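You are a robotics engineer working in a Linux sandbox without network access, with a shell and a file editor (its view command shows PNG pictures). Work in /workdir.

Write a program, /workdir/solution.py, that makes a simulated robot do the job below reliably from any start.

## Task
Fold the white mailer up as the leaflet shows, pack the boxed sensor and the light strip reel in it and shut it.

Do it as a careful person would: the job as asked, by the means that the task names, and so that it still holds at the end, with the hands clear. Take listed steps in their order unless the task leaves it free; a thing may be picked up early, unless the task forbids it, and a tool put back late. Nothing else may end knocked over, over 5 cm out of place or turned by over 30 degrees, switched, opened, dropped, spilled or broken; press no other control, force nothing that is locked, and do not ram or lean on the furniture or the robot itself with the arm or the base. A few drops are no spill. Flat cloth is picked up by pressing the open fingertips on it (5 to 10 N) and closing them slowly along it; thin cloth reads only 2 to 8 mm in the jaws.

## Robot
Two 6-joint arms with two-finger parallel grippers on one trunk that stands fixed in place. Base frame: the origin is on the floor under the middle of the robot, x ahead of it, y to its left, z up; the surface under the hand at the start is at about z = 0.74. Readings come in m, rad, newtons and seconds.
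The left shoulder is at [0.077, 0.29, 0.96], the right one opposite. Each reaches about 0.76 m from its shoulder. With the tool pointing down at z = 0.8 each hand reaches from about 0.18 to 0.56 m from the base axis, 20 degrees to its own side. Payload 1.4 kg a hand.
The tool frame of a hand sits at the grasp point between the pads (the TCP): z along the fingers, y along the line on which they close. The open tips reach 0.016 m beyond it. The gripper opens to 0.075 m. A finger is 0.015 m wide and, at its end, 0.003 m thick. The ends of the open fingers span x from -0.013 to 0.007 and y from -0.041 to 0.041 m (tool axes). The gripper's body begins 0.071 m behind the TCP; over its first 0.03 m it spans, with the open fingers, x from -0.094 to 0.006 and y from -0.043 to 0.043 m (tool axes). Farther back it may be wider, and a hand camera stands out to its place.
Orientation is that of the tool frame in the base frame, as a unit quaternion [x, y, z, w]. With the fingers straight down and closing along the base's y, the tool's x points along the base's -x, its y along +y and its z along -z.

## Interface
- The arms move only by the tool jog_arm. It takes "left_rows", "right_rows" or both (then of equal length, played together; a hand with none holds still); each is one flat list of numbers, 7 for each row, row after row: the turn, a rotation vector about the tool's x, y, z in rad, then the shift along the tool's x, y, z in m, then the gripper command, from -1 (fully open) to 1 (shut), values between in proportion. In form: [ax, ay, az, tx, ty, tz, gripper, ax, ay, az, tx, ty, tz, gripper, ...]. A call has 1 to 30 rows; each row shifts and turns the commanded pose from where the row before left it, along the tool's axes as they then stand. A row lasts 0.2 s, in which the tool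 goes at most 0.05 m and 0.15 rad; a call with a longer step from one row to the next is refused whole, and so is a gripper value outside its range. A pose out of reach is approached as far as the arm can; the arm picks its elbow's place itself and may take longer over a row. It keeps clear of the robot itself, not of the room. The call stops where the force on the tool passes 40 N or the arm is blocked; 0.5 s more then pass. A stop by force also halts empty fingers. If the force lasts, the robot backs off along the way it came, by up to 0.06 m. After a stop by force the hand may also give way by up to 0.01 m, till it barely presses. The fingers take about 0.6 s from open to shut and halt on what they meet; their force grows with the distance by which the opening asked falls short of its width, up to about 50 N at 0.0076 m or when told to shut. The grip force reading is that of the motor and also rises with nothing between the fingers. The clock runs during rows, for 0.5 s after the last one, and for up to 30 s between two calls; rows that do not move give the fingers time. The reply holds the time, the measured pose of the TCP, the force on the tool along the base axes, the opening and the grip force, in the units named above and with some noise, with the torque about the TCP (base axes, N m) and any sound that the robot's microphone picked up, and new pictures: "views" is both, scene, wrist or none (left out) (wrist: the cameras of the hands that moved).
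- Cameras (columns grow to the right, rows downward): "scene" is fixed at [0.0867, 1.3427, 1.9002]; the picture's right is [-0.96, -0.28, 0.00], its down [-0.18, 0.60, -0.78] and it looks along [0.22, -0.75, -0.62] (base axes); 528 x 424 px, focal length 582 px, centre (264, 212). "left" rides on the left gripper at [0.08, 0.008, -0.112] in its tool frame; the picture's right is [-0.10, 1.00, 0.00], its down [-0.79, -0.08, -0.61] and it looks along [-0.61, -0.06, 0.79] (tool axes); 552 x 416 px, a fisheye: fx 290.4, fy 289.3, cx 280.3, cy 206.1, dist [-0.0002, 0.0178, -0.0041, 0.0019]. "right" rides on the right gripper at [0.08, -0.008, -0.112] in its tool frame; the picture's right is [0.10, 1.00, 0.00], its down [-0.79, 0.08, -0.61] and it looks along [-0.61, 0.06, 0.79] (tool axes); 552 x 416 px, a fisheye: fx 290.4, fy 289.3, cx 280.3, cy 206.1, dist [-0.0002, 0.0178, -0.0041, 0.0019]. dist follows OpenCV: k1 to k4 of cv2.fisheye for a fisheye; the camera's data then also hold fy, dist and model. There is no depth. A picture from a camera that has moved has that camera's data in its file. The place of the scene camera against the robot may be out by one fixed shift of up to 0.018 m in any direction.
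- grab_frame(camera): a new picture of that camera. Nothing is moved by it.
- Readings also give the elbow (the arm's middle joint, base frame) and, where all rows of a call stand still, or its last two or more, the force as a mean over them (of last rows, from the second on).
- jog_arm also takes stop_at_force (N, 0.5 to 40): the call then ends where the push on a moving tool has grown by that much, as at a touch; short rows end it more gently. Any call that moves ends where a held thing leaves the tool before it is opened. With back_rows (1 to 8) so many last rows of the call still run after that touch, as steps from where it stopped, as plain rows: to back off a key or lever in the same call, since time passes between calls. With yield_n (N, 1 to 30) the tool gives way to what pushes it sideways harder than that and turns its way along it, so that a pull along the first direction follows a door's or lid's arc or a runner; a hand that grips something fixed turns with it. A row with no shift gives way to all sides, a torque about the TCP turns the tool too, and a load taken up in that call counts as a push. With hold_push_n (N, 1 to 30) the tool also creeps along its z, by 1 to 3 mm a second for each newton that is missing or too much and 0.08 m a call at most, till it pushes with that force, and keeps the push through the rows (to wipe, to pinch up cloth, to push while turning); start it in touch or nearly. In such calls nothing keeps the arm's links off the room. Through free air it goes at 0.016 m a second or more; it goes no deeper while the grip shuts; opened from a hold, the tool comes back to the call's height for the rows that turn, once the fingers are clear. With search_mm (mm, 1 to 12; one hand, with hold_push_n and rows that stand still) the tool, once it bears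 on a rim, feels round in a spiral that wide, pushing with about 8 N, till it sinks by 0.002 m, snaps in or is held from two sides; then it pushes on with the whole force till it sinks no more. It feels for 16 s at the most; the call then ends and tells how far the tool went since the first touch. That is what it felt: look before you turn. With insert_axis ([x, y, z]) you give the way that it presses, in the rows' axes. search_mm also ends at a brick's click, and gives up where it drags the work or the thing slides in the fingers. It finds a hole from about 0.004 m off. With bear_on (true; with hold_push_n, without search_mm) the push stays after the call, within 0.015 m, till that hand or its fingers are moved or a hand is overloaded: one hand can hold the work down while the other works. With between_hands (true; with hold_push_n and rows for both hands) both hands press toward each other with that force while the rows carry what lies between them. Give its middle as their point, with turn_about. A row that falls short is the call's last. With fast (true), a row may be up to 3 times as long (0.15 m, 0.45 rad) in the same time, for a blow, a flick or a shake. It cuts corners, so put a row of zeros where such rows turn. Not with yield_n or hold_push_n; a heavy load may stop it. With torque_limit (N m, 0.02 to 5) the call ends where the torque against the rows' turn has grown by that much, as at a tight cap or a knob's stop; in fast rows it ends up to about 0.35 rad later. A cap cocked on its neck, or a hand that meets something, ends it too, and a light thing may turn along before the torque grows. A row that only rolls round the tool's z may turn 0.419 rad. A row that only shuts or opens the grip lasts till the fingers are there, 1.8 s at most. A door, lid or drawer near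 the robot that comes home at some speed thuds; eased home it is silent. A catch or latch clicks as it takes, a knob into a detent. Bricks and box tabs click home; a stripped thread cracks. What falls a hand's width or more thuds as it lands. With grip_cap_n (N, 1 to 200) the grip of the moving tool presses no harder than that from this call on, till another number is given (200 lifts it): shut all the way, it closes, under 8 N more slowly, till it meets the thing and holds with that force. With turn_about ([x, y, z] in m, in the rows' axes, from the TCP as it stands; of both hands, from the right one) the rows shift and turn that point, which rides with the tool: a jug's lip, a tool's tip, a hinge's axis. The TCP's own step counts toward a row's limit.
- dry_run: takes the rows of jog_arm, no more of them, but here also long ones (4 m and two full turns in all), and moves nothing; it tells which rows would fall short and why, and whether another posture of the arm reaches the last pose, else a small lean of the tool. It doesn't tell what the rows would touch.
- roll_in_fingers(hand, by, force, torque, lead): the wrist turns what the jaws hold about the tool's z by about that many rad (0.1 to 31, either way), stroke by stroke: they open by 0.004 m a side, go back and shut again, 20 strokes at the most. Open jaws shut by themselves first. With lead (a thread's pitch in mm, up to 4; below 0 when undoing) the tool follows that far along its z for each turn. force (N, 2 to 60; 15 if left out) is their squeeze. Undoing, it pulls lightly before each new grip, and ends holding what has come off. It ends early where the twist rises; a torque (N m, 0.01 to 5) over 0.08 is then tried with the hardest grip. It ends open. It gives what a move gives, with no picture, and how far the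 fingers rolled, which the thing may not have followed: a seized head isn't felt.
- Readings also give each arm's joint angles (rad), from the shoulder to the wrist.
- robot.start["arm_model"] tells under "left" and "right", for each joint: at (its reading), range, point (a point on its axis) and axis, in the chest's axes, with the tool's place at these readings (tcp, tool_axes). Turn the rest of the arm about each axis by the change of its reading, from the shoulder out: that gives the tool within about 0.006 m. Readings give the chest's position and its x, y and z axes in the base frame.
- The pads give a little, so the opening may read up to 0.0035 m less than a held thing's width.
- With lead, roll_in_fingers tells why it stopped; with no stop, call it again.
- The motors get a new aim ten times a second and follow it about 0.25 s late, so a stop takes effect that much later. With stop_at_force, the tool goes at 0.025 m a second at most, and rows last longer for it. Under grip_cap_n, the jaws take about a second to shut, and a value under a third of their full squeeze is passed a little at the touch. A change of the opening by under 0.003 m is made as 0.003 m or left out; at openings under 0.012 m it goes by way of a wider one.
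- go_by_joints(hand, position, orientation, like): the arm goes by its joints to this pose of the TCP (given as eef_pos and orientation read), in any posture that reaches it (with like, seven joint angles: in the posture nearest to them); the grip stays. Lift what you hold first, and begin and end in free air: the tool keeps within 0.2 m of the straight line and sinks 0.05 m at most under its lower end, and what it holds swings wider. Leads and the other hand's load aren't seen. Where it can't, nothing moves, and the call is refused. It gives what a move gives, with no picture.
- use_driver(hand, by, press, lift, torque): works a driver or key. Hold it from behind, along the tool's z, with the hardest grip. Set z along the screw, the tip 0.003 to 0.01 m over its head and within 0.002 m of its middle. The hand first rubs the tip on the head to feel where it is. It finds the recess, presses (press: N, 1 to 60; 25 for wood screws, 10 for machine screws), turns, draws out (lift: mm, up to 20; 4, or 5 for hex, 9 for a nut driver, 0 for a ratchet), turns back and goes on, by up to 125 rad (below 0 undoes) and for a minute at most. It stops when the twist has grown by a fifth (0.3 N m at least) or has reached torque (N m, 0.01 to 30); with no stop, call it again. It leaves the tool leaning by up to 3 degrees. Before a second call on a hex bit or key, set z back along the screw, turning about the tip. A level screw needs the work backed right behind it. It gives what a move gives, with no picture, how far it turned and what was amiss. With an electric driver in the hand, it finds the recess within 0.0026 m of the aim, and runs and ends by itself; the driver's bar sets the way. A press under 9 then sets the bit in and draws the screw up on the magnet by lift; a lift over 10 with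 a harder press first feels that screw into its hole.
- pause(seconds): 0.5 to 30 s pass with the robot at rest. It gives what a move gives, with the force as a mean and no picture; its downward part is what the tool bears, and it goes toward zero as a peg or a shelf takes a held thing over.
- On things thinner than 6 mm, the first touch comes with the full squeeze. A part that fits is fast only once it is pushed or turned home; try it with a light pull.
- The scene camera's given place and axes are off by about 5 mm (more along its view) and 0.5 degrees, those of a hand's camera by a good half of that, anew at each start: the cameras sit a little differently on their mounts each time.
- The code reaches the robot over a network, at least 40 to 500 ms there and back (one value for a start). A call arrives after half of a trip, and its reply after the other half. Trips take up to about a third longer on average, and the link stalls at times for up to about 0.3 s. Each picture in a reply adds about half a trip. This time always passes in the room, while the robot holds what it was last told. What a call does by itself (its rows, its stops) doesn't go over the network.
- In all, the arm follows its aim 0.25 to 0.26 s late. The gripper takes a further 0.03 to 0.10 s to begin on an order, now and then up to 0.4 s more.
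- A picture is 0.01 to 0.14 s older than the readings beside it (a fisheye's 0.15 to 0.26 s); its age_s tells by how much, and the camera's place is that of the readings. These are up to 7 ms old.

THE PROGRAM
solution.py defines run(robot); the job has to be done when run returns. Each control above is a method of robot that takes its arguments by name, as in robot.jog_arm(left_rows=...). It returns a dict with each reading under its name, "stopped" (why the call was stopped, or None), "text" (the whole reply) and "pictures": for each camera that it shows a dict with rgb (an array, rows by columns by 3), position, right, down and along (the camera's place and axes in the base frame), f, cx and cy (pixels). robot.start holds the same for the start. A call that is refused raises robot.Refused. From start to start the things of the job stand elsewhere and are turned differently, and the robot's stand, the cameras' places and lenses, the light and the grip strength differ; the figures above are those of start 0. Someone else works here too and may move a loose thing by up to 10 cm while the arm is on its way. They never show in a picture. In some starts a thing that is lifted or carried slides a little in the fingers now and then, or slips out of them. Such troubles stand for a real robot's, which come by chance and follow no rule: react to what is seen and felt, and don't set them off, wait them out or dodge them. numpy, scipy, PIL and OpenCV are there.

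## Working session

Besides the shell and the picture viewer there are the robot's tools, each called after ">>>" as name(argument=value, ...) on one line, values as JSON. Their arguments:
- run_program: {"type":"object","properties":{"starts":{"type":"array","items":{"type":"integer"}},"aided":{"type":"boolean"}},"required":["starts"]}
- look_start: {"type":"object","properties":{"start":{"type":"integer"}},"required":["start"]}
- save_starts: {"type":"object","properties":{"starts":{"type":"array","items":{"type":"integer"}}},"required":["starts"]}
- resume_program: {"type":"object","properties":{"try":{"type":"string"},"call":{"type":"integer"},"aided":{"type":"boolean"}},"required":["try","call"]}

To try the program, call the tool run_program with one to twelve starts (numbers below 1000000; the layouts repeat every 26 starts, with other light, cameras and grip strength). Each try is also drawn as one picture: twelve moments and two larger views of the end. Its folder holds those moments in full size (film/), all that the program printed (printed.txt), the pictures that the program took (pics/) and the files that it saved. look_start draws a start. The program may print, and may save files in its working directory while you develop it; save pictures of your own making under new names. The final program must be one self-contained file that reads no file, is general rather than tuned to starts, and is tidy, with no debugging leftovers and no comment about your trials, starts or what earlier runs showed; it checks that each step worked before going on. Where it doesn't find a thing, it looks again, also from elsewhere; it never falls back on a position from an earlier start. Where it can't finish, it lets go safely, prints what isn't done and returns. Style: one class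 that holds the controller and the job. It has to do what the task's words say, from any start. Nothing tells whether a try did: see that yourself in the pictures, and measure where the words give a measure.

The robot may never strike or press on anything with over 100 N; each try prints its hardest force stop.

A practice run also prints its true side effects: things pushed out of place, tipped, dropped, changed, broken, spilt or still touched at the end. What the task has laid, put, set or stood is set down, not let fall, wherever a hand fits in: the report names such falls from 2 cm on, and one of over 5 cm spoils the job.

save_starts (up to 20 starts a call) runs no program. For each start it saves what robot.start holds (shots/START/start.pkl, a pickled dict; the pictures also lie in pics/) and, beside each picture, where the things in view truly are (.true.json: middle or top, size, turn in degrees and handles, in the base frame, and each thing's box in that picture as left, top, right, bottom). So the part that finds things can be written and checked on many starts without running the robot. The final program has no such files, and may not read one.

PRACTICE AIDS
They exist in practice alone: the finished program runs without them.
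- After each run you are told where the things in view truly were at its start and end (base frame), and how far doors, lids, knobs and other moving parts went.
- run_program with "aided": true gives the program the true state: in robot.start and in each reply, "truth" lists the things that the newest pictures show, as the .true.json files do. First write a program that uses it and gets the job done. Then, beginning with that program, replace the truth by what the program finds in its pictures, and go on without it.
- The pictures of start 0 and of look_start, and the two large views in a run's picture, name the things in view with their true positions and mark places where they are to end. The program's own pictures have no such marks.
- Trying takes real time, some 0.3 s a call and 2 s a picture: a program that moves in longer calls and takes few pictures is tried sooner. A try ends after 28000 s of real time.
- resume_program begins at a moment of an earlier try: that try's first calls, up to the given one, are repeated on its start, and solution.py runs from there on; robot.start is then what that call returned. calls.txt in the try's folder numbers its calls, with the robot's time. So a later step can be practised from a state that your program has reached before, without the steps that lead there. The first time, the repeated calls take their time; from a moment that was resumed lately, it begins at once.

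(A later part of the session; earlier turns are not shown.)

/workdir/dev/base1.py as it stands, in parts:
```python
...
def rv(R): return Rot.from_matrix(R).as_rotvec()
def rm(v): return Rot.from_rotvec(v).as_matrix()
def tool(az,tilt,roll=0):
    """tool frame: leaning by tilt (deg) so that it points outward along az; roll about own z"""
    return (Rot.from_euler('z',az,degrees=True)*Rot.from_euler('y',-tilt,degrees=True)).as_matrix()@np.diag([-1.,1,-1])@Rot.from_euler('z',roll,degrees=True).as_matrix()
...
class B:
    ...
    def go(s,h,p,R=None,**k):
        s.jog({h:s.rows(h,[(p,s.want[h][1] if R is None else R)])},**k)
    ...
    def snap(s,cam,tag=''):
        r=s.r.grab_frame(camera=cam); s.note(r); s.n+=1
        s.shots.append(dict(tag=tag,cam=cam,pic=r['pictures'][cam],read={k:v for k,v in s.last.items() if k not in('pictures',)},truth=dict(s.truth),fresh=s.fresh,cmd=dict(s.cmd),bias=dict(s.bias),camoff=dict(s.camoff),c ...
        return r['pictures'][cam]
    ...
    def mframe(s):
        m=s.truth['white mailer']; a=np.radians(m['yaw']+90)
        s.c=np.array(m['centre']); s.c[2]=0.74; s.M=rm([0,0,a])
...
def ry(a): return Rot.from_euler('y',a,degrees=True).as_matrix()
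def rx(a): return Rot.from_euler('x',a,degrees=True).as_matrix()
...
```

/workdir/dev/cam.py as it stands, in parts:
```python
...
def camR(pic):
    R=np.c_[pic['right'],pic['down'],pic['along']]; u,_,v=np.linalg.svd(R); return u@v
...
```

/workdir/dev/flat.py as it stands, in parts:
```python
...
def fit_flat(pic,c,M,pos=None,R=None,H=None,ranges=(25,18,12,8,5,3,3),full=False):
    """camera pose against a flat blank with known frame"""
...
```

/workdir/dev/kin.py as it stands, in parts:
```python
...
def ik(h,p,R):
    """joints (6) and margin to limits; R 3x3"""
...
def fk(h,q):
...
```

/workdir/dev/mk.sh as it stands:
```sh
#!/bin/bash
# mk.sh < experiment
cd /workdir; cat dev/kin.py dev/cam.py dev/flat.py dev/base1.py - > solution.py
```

View /tmp/m.png

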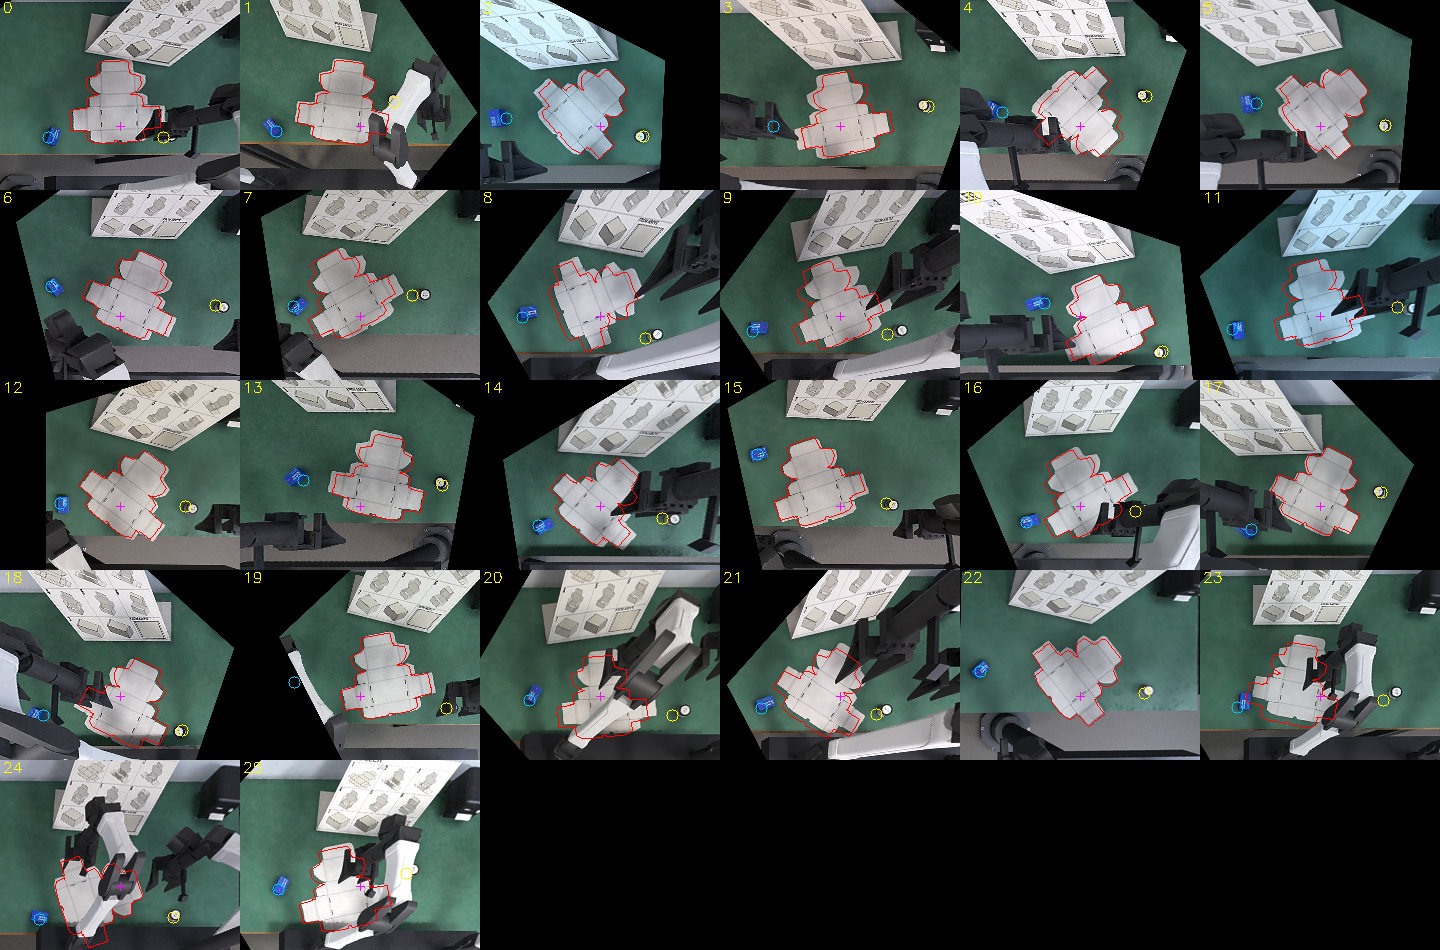

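```bash
cd /workdir; dev/mk.sh <<'E'
def exp(b):
    rng=np.random.default_rng(1); b.mframe(); b.c0=b.c.copy()
    def ok(h,p,R):
        q,m=ik(h,p,R)
        P=np.array([[0,0,0.016],[0.105,0,-0.14],[0.105,0,-0.11],[-0.094,0.055,-0.06],[-0.094,-0.055,-0.06],[0,0.07,-0.06],[0,-0.07,-0.06],[-0.044,0,-0.2]])@R.T+p
        return m>0.1 and (P[:,2]>0.78).all() and ((P[:,0]>0.22)|(P[:,2]>0.92)).all()
    for h,o,sg in (('left','right',1),('right','left',-1)):
        b.go(o,[0.27,-sg*0.45,0.95],tool(0,10)); b.go(h,[0.33,sg*0.2,0.9],tool(-sg*20,10))
        n=0
        while n<22:
            p=b.c+[rng.uniform(-0.13,0.12),sg*rng.uniform(-0.08,0.2),rng.uniform(0.06,0.17)]
            R=rx(-sg*rng.uniform(-25,55))@ry(-rng.uniform(0,35))@tool(sg*rng.uniform(-110,50),0)
            p0,R0=b.want[h]; v=rv(R0.T@R)
            if not all(ok(h,p0+(p-p0)*t,R0@rm(v*t)) for t in np.linspace(0.1,1,10)): continue
            b.go(h,p,R,hold=3); b.snap(h,'cal'); n+=1
E
python3 dev/mock.py 11; python3 dev/mock.py 3
```

```text
mock t=147

mock t=149
```

>>> run_program(starts=[11,3], aided=true)

```text
start 11: the program ran to its end; ended at 157 s after 92 calls; force stops 0; side effects: none; picture: runs/027_start11/film.png
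truly, at the start (base frame, m): white mailer middle [0.413, 0.002, 0.741], turned -74.0 degrees; boxed sensor middle [0.352, 0.436, 0.749], turned -175.0 degrees; white mailer inside top [0.417, 0.003, 0.743], turned -74.0 degrees; light strip reel middle [0.461, -0.386, 0.748], turned -156.0 degrees; white mailer right front ear middle [0.36, -0.132, 0.741], turned to -0.0 degrees (shut 90.0, open 0.0); white mailer right outer wall middle [0.447, -0.118, 0.741], turned to -0.0 degrees (shut 90.0, open 0.0); white mailer right wall top middle [0.456, -0.152, 0.741], turned to 0.0 degrees (shut 90.0, open 0.0); white mailer right inner wall middle [0.465, -0.185, 0.741], turned to 0.0 degrees (shut 90.0, open 0.0); white mailer left inner wall middle [0.361, 0.189, 0.741], turned to 0.0 degrees (shut 90.0, open 0.0); white mailer left wall top middle [0.37, 0.156, 0.741], turned to 0.0 degrees (shut 90.0, open 0.0); white mailer front wall middle [0.329, -0.021, 0.741], turned to 0.0 degrees (shut 90.0, open 0.0); white mailer left outer wall middle [0.379, 0.123, 0.741], turned to -0.0 degrees (shut 90.0, open 0.0); white mailer left front ear middle [0.299, 0.09, 0.741], turned to -0.0 degrees (shut 90.0, open 0.0); white mailer left back ear middle [0.466, 0.136, 0.741], turned to 0.0 degrees (shut 90.0, open 0.0); white mailer right back ear middle [0.527, -0.085, 0.741], turned to 0.0 degrees (shut 90.0, open 0.0); white mailer back wall middle [0.498, 0.026, 0.741], turned to -0.0 degrees (shut 90.0, open 0.0)
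truly, at the end (base frame, m): white mailer middle [0.413, 0.002, 0.741], turned -74.0 degrees; boxed sensor middle [0.352, 0.436, 0.749], turned -175.0 degrees; white mailer inside top [0.417, 0.003, 0.743], turned -74.0 degrees; light strip reel middle [0.461, -0.386, 0.748], turned -156.0 degrees; white mailer right back ear middle [0.527, -0.085, 0.741], turned to 0.0 degrees (shut 90.0, open 0.0); white mailer back wall middle [0.498, 0.026, 0.741], turned to -0.0 degrees (shut 90.0, open 0.0); white mailer right outer wall middle [0.447, -0.118, 0.741], turned to -0.0 degrees (shut 90.0, open 0.0); white mailer right wall top middle [0.456, -0.152, 0.741], turned to 0.0 degrees (shut 90.0, open 0.0); white mailer right lid wing middle [0.61, -0.052, 0.741], turned to 0.0 degrees (shut 90.0, open 0.0); white mailer lid middle [0.581, 0.049, 0.741], turned to -0.0 degrees (shut 90.0, open 0.0); white mailer right inner wall middle [0.465, -0.185, 0.741], turned to 0.0 degrees (shut 90.0, open 0.0); white mailer right front ear middle [0.36, -0.132, 0.741], turned to -0.0 degrees (shut 90.0, open 0.0); white mailer front wall middle [0.329, -0.021, 0.741], turned to 0.0 degrees (shut 90.0, open 0.0); white mailer left back ear middle [0.466, 0.136, 0.741], turned to 0.0 degrees (shut 90.0, open 0.0); white mailer left outer wall middle [0.379, 0.123, 0.741], turned to -0.0 degrees (shut 90.0, open 0.0); white mailer left lid wing middle [0.553, 0.15, 0.741], turned to 0.0 degrees (shut 90.0, open 0.0)
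truly, parts that move: white mailer right front ear turns from 90 (shut) to 0 (open) degrees: -0 at the start, -0 to -0 on the way, -0 at the end; white mailer right outer wall turns from 90 (shut) to 0 (open) degrees: -0 at the start, -0 to -0 on the way, -0 at the end; white mailer right wall top turns from 90 (shut) to 0 (open) degrees: 0 at the start, 0 to 0 on the way, 0 at the end; white mailer right inner wall turns from 90 (shut) to 0 (open) degrees: 0 at the start, 0 to 0 on the way, 0 at the end; white mailer left inner wall turns from 90 (shut) to 0 (open) degrees: 0 at the start, 0 to 0 on the way, 0 at the end; white mailer left wall top turns from 90 (shut) to 0 (open) degrees: 0 at the start, 0 to 0 on the way, 0 at the end; white mailer front wall turns from 90 (shut) to 0 (open) degrees: 0 at the start, 0 to 0 on the way, 0 at the end; white mailer left outer wall turns from 90 (shut) to 0 (open) degrees: -0 at the start, -0 to -0 on the way, -0 at the end

start 3: the program ran to its end; ended at 188 s after 92 calls; force stops 0; side effects: none; picture: runs/027_start3/film.png
truly, at the start (base frame, m): white mailer middle [0.401, -0.038, 0.741], turned -79.0 degrees; boxed sensor middle [0.419, 0.33, 0.749], turned 76.0 degrees; white mailer inside top [0.405, -0.037, 0.743], turned -79.0 degrees; light strip reel middle [0.519, -0.44, 0.748], turned -3.0 degrees; white mailer left front ear middle [0.295, 0.059, 0.741], turned to -0.0 degrees (shut 90.0, open 0.0); white mailer left wall top middle [0.372, 0.119, 0.741], turned to 0.0 degrees (shut 90.0, open 0.0); white mailer left outer wall middle [0.378, 0.085, 0.741], turned to -0.0 degrees (shut 90.0, open 0.0); white mailer left inner wall middle [0.365, 0.153, 0.741],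 turned to 0.0 degrees (shut 90.0, open 0.0); white mailer left back ear middle [0.465, 0.091, 0.741], turned to 0.0 degrees (shut 90.0, open 0.0); white mailer front wall middle [0.315, -0.054, 0.741], turned to 0.0 degrees (shut 90.0, open 0.0); white mailer right front ear middle [0.337, -0.167, 0.741], turned to -0.0 degrees (shut 90.0, open 0.0); white mailer back wall middle [0.487, -0.022, 0.741], turned to -0.0 degrees (shut 90.0, open 0.0); white mailer right outer wall middle [0.424, -0.161, 0.741], turned to -0.0 degrees (shut 90.0, open 0.0); white mailer right wall top middle [0.43, -0.195, 0.741], turned to 0.0 degrees (shut 90.0, open 0.0); white mailer right inner wall middle [0.436, -0.229, 0.741], turned to 0.0 degrees (shut 90.0, open 0.0); white mailer left lid wing middle [0.553, 0.098, 0.741], turned to 0.0 degrees (shut 90.0, open 0.0)
truly, at the end (base frame, m): white mailer middle [0.401, -0.038, 0.741], turned -79.0 degrees; boxed sensor middle [0.419, 0.33, 0.749], turned 76.0 degrees; white mailer inside top [0.405, -0.037, 0.743], turned -79.0 degrees; light strip reel middle [0.519, -0.44, 0.748], turned -3.0 degrees; white mailer back wall middle [0.487, -0.022, 0.741], turned to -0.0 degrees (shut 90.0, open 0.0); white mailer right outer wall middle [0.424, -0.161, 0.741], turned to -0.0 degrees (shut 90.0, open 0.0); white mailer right back ear middle [0.507, -0.135, 0.741], turned to 0.0 degrees (shut 90.0, open 0.0); white mailer right wall top middle [0.43, -0.195, 0.741], turned to 0.0 degrees (shut 90.0, open 0.0); white mailer front wall middle [0.315, -0.054, 0.741], turned to 0.0 degrees (shut 90.0, open 0.0); white mailer right front ear middle [0.337, -0.167, 0.741], turned to -0.0 degrees (shut 90.0, open 0.0); white mailer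 right inner wall middle [0.436, -0.229, 0.741], turned to 0.0 degrees (shut 90.0, open 0.0); white mailer lid middle [0.572, -0.006, 0.741], turned to -0.0 degrees (shut 90.0, open 0.0); white mailer right lid wing middle [0.592, -0.109, 0.741], turned to 0.0 degrees (shut 90.0, open 0.0); white mailer left back ear middle [0.465, 0.091, 0.741], turned to 0.0 degrees (shut 90.0, open 0.0); white mailer left outer wall middle [0.378, 0.085, 0.741], turned to -0.0 degrees (shut 90.0, open 0.0); white mailer left front ear middle [0.295, 0.059, 0.741], turned to -0.0 degrees (shut 90.0, open 0.0)
truly, parts that move: white mailer left front ear turns from 90 (shut) to 0 (open) degrees: -0 at the start, -0 to -0 on the way, -0 at the end; white mailer left wall top turns from 90 (shut) to 0 (open) degrees: 0 at the start, 0 to 0 on the way, 0 at the end; white mailer left outer wall turns from 90 (shut) to 0 (open) degrees: -0 at the start, -0 to -0 on the way, -0 at the end; white mailer left inner wall turns from 90 (shut) to 0 (open) degrees: 0 at the start, 0 to 0 on the way, 0 at the end; white mailer left back ear turns from 90 (shut) to 0 (open) degrees: 0 at the start, 0 to 0 on the way, 0 at the end; white mailer front wall turns from 90 (shut) to 0 (open) degrees: 0 at the start, 0 to 0 on the way, 0 at the end; white mailer right front ear turns from 90 (shut) to 0 (open) degrees: -0 at the start, -0 to -0 on the way, -0 at the end; white mailer back wall turns from 90 (shut) to 0 (open) degrees: -0 at the start, -0 to -0 on the way, -0 at the end
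```

```bash
cd /workdir; cat > dev/cal1.py <<'E'
import pickle,sys,glob
exec(open('dev/kin.py').read()+open('dev/cam.py').read()+open('dev/flat.py').read())
out={}
for run in sys.argv[1:]:
    S=pickle.load(open('runs/%s/shots.pkl'%run,'rb'))
    for h in ('left','right'):
        D=[]; dR=np.eye(3); dp=np.zeros(3)
        for s in S:
            if s['cam']!=h: continue
            pic=s['pic']; R0=camR(pic); c=s['c']+[0,0,0.0015]; best=None
            for t in range(8):
                v=np.zeros(3) if t==0 else np.random.randn(3)*0.035
                pos,R,q=fit_flat(pic,c,s['M'],pic['position']+dp,R0@dR@Rot.from_rotvec(v).as_matrix())
                if best is None or q[0]>best[2][0]: best=(pos,R,q)
                if q[0]>120 and q[1]<0.4: break
            pos,R,q=best
            pos,R,f=fit_flat(pic,c,s['M'],pos,R,ranges=(3,3),full=True); w=f['ok']&(abs(f['e'])<1); H=f['J'][w].T@f['J'][w]
            if q[0]>60 and q[1]<0.6:
                dR=R0.T@R; dp=pos-pic['position']; D.append(dict(q=np.array(s['read'][h+'_joint angles'])[[0,1,3,4,5,6]],p=np.array(s['read'][h+'_eef_pos']),R=Rot.from_quat(s['read'][h+'_orientation']).as_matrix(),cp=np.array(pic['position']),cR=R0,pos=pos,Rc=R,H=H,n=q[0],c=s['c'],cmd=s['cmd'][h]))
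            print(q[0],end=' ')
        print(run,h,len(D)); out[run,h]=D
pickle.dump(out,open('/tmp/cal.pkl','wb'))
E
python3 dev/cal1.py 027_start11 027_start3
cat > dev/cal2.py <<'E'
import pickle,sys
from scipy.optimize import least_squares
exec(open('dev/kin.py').read())
out=pickle.load(open('/tmp/cal.pkl','rb'))
rm=lambda v:Rot.from_rotvec(v).as_matrix()
for (run,h),D in out.items():
  for mode in (0,1,2):
    def pred(x,d):
        p,R,P,A=fk(h,d['q']); com=p+R@[-0.03,0,-0.11]
        tau=np.cross(A,com-P)[:,2]
        dq=x[:6].copy()
        if mode>=1: dq+=x[15:21]*tau
        if mode>=2: dq+=x[21:27]*np.sign(ik(h,*d['cmd'])[0]-d['q'])
        p1,R1,_,_=fk(h,d['q']+dq); Q=R1@R.T
        pos=p1+(d['p']-p)+Q@(d['cp']-d['p']+d['R']@x[6:9]); Rc=Q@d['cR']@rm(x[9:12])
        Y=rm([0,0,x[14]]); return d['c']+Y@(pos-d['c'])+[x[12],x[13],0],Y@Rc
    def err(x,d):
        pos,Rc=pred(x,d); return np.r_[pos-d['pos'],Rot.from_matrix(Rc@d['Rc'].T).as_rotvec()]
    W=[np.linalg.cholesky(np.linalg.inv(np.linalg.inv(d['H']+np.eye(6))*2+np.diag([0.0003**2]*3+[0.001**2]*3))).T for d in D]
    sig=np.array([0.03]*6+[0.003]*3+[0.005]*3+[0.0005,0.0005,0.005]+[0.2]*6+[0.01]*6)
    r=least_squares(lambda x:np.r_[np.concatenate([w@err(x,d) for w,d in zip(W,D)]),x/sig],np.zeros(27),loss='soft_l1',x_scale=sig)
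    E=np.array([err(r.x,d) for d in D]); T=np.array([e[:3]+np.cross(e[3:],d['p']-d['cp']) for e,d in zip(E,D)])
    print(run,h,mode,'cost %.0f'%r.cost,'tip rms',(np.sqrt((T**2).mean(0))*1000).round(2),'rot',np.degrees(np.sqrt((E[:,3:]**2).mean(0))).round(2))
    print('    off',(r.x[:6]*1000).round(),'cam',(r.x[6:12]*1000).round(1),'flex',(r.x[15:21]*1000).round(),'play',(r.x[21:]*1000).round(1))
E
python3 dev/cal2.py
```

```text
288 188 267 318 192 232 250 315 269 205 286 291 229 282 289 148 233 306 168 249 223 300 027_start11 left 22
241 253 148 290 242 245 235 158 286 345 155 269 157 307 233 148 317 256 176 268 256 203 027_start11 right 22
285 232 308 165 217 237 321 294 301 243 280 258 142 246 295 170 247 219 267 232 216 188 027_start3 left 22
290 251 245 242 159 291 343 152 278 159 302 266 152 323 261 182 260 262 205 260 305 237 027_start3 right 22
027_start11 left 0 cost 143 tip rms [1.   1.15 0.83] rot [0.21 0.16 0.14]
    off [ 21.   2.  -0. -16.  42. -54.] cam [ 1.5  2.6 -2.7 -5.1  2.6  1.9] flex [0. 0. 0. 0. 0. 0.] play [0. 0. 0. 0. 0. 0.]
027_start11 left 1 cost 135 tip rms [1.03 1.1  0.78] rot [0.19 0.16 0.14]
    off [ 22.  -5.   3. -17.  43. -54.] cam [ 1.6  2.8 -2.2 -5.7  2.3  1.7] flex [  -0.  -12.    2.  -44.   19. -220.] play [0. 0. 0. 0. 0. 0.]
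027_start11 left 2 cost 94 tip rms [0.71 0.85 0.73] rot [0.16 0.14 0.1 ]
    off [ 22.  -3.  -2. -19.  43. -54.] cam [ 2.   2.7 -3.2 -4.9  2.7  1.9] flex [   0.  -14.  -12.  -42.  -27. -189.] play [-2.1 -3.2 -2.8 -0.5  0.3 -2.5]
027_start11 right 0 cost 205 tip rms [2.22 0.9  1.13] rot [0.3  0.26 0.31]
    off [  8. -16.  35. -51.  13. -17.] cam [-3.1  2.3  5.7 -3.6  3.   0.8] flex [0. 0. 0. 0. 0. 0.] play [0. 0. 0. 0. 0. 0.]
027_start11 right 1 cost 181 tip rms [1.88 0.88 1.09] rot [0.31 0.21 0.26]
    off [  8. -22.  24. -53.  13. -14.] cam [-2.9  2.3  6.4 -4.4  3.   0.9] flex [   0.   -2.  -57.  -44.  -24. -565.] play [0. 0. 0. 0. 0. 0.]
027_start11 right 2 cost 162 tip rms [1.56 1.01 1.18] rot [0.34 0.2  0.21]
    off [  9. -22.  21. -51.  13. -13.] cam [-2.6  2.2  6.7 -4.6  1.5  0.1] flex [   0.    3.  -72.    4.  -25. -439.] play [-1.5 -0.6 -0.9 -2.5 -0.6 -2.4]
027_start3 left 0 cost 124 tip rms [1.04 0.81 0.98] rot [0.2  0.21 0.16]
    off [ -8.   2.   2.   4. -15. -14.] cam [-3.6  2.6  0.1  3.2  2.7  1.2] flex [0. 0. 0. 0. 0. 0.] play [0. 0. 0. 0. 0. 0.]
027_start3 left 1 cost 102 tip rms [0.87 0.8  0.81] rot [0.16 0.2  0.14]
    off [ -8.   2.  -5.   5. -14. -13.] cam [-3.4  2.9  1.2  2.4  1.9  0.7] flex [   0.    2.  -16.  -93.  -17. -427.] play [0. 0. 0. 0. 0. 0.]
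027_start3 left 2 cost 85 tip rms [0.76 0.73 0.72] rot [0.15 0.18 0.12]
    off [ -8.   1.  -8.   4. -15. -14.] cam [-3.3  2.8  0.8  2.5  2.3  1. ] flex [  -0.   -2.  -31.  -67.  -33. -335.] play [-1.  -1.6 -0.9 -0.7 -0.4 -1.5]
027_start3 right 0 cost 170 tip rms [1.6  0.98 1.02] rot [0.26 0.17 0.25]
    off [ -8. -13.  28. -25.   0.  45.] cam [1.8 0.5 2.1 1.  3.4 3.6] flex [0. 0. 0. 0. 0. 0.] play [0. 0. 0. 0. 0. 0.]
027_start3 right 1 cost 145 tip rms [1.38 1.01 0.97] rot [0.26 0.13 0.2 ]
    off [ -7. -23.  24. -23.   1.  48.] cam [1.9 0.4 3.  0.3 3.3 3.3] flex [   0.  -18.  -22.  -42.   -8. -601.] play [0. 0. 0. 0. 0. 0.]
027_start3 right 2 cost 124 tip rms [1.07 0.94 0.88] rot [0.27 0.17 0.18]
    off [ -7. -17.  19. -23.  -1.  47.] cam [ 1.9  0.6  2.2 -0.9  2.5  2.5] flex [   0.  -15.  -30.  -17.  -28. -442.] play [-2.4 -1.3 -0.7 -1.6 -0.6 -0.7]
```

```bash
cd /workdir; ls; ls dev; wc -l dev/*.py; cat dev/mk.sh; cat dev/kin.py dev/cam.py dev/flat.py
```

```text
ck
dev
pics
runs
shots
solution.py
start0
base0.py
base1.py
cal1.py
cal2.py
cam.py
flat.py
kin.py
kin0.py
lag.py
layouts.py
mk.sh
mock.py
stiff.py
t1.py
view.py
zoom.py
   50 dev/base0.py
  167 dev/base1.py
   22 dev/cal1.py
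   24 dev/cal2.py
   38 dev/cam.py
   54 dev/flat.py
   37 dev/kin.py
   20 dev/kin0.py
    9 dev/lag.py
   21 dev/layouts.py
   37 dev/mock.py
   12 dev/stiff.py
   18 dev/t1.py
   17 dev/view.py
   10 dev/zoom.py
  536 total
#!/bin/bash
# mk.sh < experiment
cd /workdir; cat dev/kin.py dev/cam.py dev/flat.py dev/base1.py - > solution.py
import numpy as np
from scipy.spatial.transform import Rotation as Rot, Slerp
np.set_printoptions(precision=4, suppress=True, linewidth=200)
LIM=np.array([[-2.583,3.019],[-1.536,2.059],[0.035,3.054],[-1.536,1.536],[0.035,3.107],[-2.059,2.059]])
L1=0.264; L2=np.hypot(0.245,0.06); A2=np.arctan2(0.06,0.245)
def ik(h,p,R):
    """joints (6) and margin to limits; R 3x3"""
    sg=1 if h=='left' else -1
    W=p-0.1663*R[:,2]-0.044*R[:,0]-np.array([0.06,0.3*sg,0.96])
    az=np.arctan2(W[1],W[0]); c,s=np.cos(az),np.sin(az)
    Rz=np.array([[c,s,0],[-s,c,0],[0,0,1]]); Q=Rz@R; z=Q[:,2]
    side=np.arcsin(np.clip(z[1],-1,1))
    pitch=np.arctan2(-z[0],-z[2])
    r=np.hypot(W[0],W[1])-0.02+0.0741*np.sin(pitch); u=W[2]+0.0741*np.cos(pitch)
    d=np.hypot(r,u); cc=(d*d-L1*L1-L2*L2)/(2*L1*L2)
    e=np.arccos(np.clip(cc,-1,1))
    q1=np.arctan2(r,u)-np.arctan2(L2*np.sin(e),L1+L2*np.cos(e))
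    q2=e+A2; q3=pitch+np.pi-q1-q2
    M=(Rot.from_rotvec([0,pitch,0])*Rot.from_rotvec([side,0,0])).as_matrix().T@Q
    roll=np.arctan2(-M[1,0],-M[0,0])
    q=np.array([-sg*az,q1,q2,q3,np.pi/2+sg*side,sg*roll])
    m=min((q-LIM[:,0]).min(),(LIM[:,1]-q).min(),e-0.1 if cc<1 else -0.1-(d-L1-L2)*10)
    return q,m
def fk(h,q):
    sg=1 if h=='left' else -1
    P=np.array([[0.06,0.3*sg,0.96],[0.08,0.3*sg,0.96],[0.08,0.3*sg,1.224],[0.325,0.3*sg,1.284],[0.325,0.3*sg,1.21],[0.325,0.3*sg,1.17]])
    A=np.array([[0,0,-sg],[0,1,0],[0,1,0],[0,1,0],[sg,0,0],[0,0,sg]],float)
    ref=np.array([0,0,np.pi/2,np.pi/2,np.pi/2,0])
    R=np.eye(3); t=np.zeros(3); PP=[];AA=[]
    for i in range(6):
        PP.append(R@P[i]+t);AA.append(R@A[i])
        Q=Rot.from_rotvec(A[i]*(q[i]-ref[i])).as_matrix()
        t=R@(P[i]-Q@P[i])+t; R=R@Q
    return R@np.array([0.281,0.3*sg,1.0437])+t,R@np.diag([-1.,1,-1]),np.array(PP),np.array(AA)
def frame(z,x):
    z=np.array(z,float);z/=np.linalg.norm(z);x=np.array(x,float);x-=z*(x@z);x/=np.linalg.norm(x)
    return np.c_[x,np.cross(z,x),z]
import numpy as np, cv2
def camR(pic):
    R=np.c_[pic['right'],pic['down'],pic['along']]; u,_,v=np.linalg.svd(R); return u@v
def project(pic,P,pos=None,R=None):
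    R=camR(pic) if R is None else R; pos=pic['position'] if pos is None else pos
    c=(np.asarray(P)-pos)@R
    if pic.get('model')=='fisheye':
        r=np.hypot(c[...,0],c[...,1])+1e-12; th=np.arctan2(r,c[...,2]); k=pic['dist']; t2=th*th
        d=th*(1+t2*(k[0]+t2*(k[1]+t2*(k[2]+t2*k[3]))))/r
        return np.stack([pic['cx']+pic['f']*d*c[...,0],pic['cy']+pic['fy']*d*c[...,1]],-1)
    z=np.maximum(c[...,2],1e-3)
    return np.stack([pic['cx']+pic['f']*c[...,0]/z,pic['cy']+pic['f']*c[...,1]/z],-1)
def rays(pic,uv,R=None):
    R=camR(pic) if R is None else R; uv=np.asarray(uv,float)
    x=(uv[...,0]-pic['cx'])/pic['f']; y=(uv[...,1]-pic['cy'])/pic.get('fy',pic['f'])
    if pic.get('model')=='fisheye':
        d=np.hypot(x,y)+1e-12; th=d.copy(); k=pic['dist']
        for _ in range(8):
            t2=th*th; th=d/(1+t2*(k[0]+t2*(k[1]+t2*(k[2]+t2*k[3]))))
        c=np.stack([np.sin(th)*x/d,np.sin(th)*y/d,np.cos(th)],-1)
    else:
        c=np.stack([x,y,np.ones_like(x)],-1); c/=np.linalg.norm(c,axis=-1,keepdims=True)
    return c@R.T
def ortho(pic,o,u,v,ur,vr,res,pos=None,R=None):
    a=np.arange(ur[0],ur[1],res); b=np.arange(vr[0],vr[1],res)
    P=o+a[None,:,None]*u+b[:,None,None]*v
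    m=project(pic,P,pos,R).astype(np.float32)
    return cv2.remap(pic['rgb'],m[...,0],m[...,1],cv2.INTER_CUBIC)
def grid(im,ur,vr,res,step=0.01):
    im=im.copy()
    for x in np.arange(np.ceil(ur[0]/step),ur[1]/step):
        X=int(round((x*step-ur[0])/res)); 
        im[::4,min(X,im.shape[1]-1)]=(255,0,0) if x%5==0 else (0,160,255)
        if x%2==0: cv2.putText(im,'%d'%round(x*step*1000),(X-8,10),0,0.35,(255,255,0),1)
    for y in np.arange(np.ceil(vr[0]/step),vr[1]/step):
        Y=int(round((y*step-vr[0])/res)); im[min(Y,im.shape[0]-1),::4]=(255,0,0) if y%5==0 else (0,160,255)
        if y%2==0: cv2.putText(im,'%d'%round(y*step*1000),(0,Y+4),0,0.35,(255,255,0),1)
    return im
HALF=np.array([(-108.5,0),(-110,5.5),(-113.5,9),(-119,10.5),(-119,90),(-117.5,90.5),(-114.5,118),(-101,141.5),(-62,141.5),(-59.5,138),
 (-57.5,141),(-57.5,156.5),(-53.5,156.5),(-50.5,223.5),(-41,223.5),(-40,225.5),(-20,225.5),(-19,223.5),(19,223.5),(20,225.5),(40,225.5),(41,223.5),(50.5,223.5),(53.5,156.5),(57.5,156.5),(57.5,141),
 (59.5,138),(62,141.5),(101,141.5),(114.5,118),(117.5,90.5),(119.8,90),(120,82),(122,84),(127,100),(137,114),(150,126),(168,136),(205,136),(221,83),(229.5,83),(229.5,77.5),(268,77.5),(277,75),(284,68.5),(286.5,59.5),(286.5,0)])/1000
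def flat_samples(H=None,step=0.004):
    H=HALF if H is None else H
    P=[];N=[];I=[]
    segs=[(H[i],H[i+1],i) for i in range(len(H)-1)]
    for sx in (-1,1):
        x0,x1,y0,y1=sx*0.030-0.0115,sx*0.030+0.0115,0.0843,0.0883
        q=np.array([(x0,y0),(x1,y0),(x1,y1),(x0,y1)])
        segs+=[(q[i],q[(i+1)%4],-1) for i in range(4)]
    for a,b,i in segs:
        L=np.linalg.norm(b-a)
        if L<0.0035: continue
        n=max(1,int(L/step)); d=(b-a)/L
        for k in range(n):
            f=(k+0.5)/n; p=a+(b-a)*f
            for sy in (1,-1):
                P.append([p[0],p[1]*sy,0]); N.append([-d[1],d[0]*sy,0]); I.append((i,f,sy))
    return np.array(P),np.array(N),I
def sample(img,uv):
    return cv2.remap(img,uv[...,0].astype(np.float32),uv[...,1].astype(np.float32),cv2.INTER_LINEAR,borderMode=cv2.BORDER_REPLICATE)
def fit_flat(pic,c,M,pos=None,R=None,H=None,ranges=(25,18,12,8,5,3,3),full=False):
    """camera pose against a flat blank with known frame"""
    P,N,I=flat_samples(H); P=P@M.T+c; N=N@M.T
    pos=np.array(pic['position'] if pos is None else pos,float); R=camR(pic) if R is None else R
    img=cv2.GaussianBlur(pic['rgb'][...,0].astype(np.float32),(0,0),0.7); hh,ww=img.shape
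    white=np.percentile(img,95); pos0,R0=pos.copy(),R.copy()
    for rg in ranges:
        facing=((pos-P)*N).sum(1)>0
        Q=P+np.where(facing,-0.0015,0.0015)[:,None]*M[:,2]
        T=np.cross(M[:,2],N)
        uv=project(pic,Q,pos,R); t=project(pic,Q+T*1e-3,pos,R)-uv; n=np.c_[t[:,1],-t[:,0]]; n/=np.linalg.norm(n,axis=1)[:,None]
        n*=np.sign(((project(pic,Q+N*1e-3,pos,R)-uv)*n).sum(1))[:,None]
        s=np.arange(-rg-2,rg+2.1,0.5); pr=sample(img,uv[:,None]+s[None,:,None]*n[:,None])
        g=pr[:,:-4]-pr[:,4:]; s2=s[2:-2]; k=np.clip(g.argmax(1),1,len(s2)-2); r=np.arange(len(k))
        den=g[r,k-1]-2*g[r,k]+g[r,k+1]; off=s2[k]+0.5*np.clip(0.5*(g[r,k-1]-g[r,k+1])/np.minimum(den,-1e-6),-1,1)
        ok=(uv[:,0]>4)&(uv[:,0]<ww-5)&(uv[:,1]>4)&(uv[:,1]<hh-5)&(g[r,k]>0.15*white)&(abs(off)<rg)
        tgt=uv+off[:,None]*n
        for it in range(4):
            uv=project(pic,Q,pos,R); e=((tgt-uv)*n).sum(1)
            J=np.zeros((len(Q),6))
            for j in range(3):
                d=np.eye(3)[j]*1e-4
                J[:,j]=((project(pic,Q,pos+d,R)-uv)*n).sum(1)/1e-4
                J[:,3+j]=((project(pic,Q,pos,Rot.from_rotvec(d).as_matrix()@R)-uv)*n).sum(1)/1e-4
            w=ok/(1+(e/max(0.5,rg/4))**2)
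            pri=np.diag([1/0.01**2]*3+[1/0.05**2]*3)*(1+rg*rg/4)
            x0=np.r_[pos0-pos,Rot.from_matrix(R0@R.T).as_rotvec()]
            x=np.linalg.solve(J.T@(J*w[:,None])+pri,J.T@(w*e)+pri@x0)
            pos=pos+x[:3]; R=Rot.from_rotvec(x[3:]).as_matrix()@R
    e=((tgt-project(pic,Q,pos,R))*n).sum(1)
    if full: return pos,R,dict(e=e,ok=ok,J=J,n=n,Q=Q,N=N,I=I,facing=facing,tgt=tgt)
    return pos,R,(int((ok&(abs(e)<1)).sum()),float(np.median(abs(e[ok]))) if ok.any() else 9)
```

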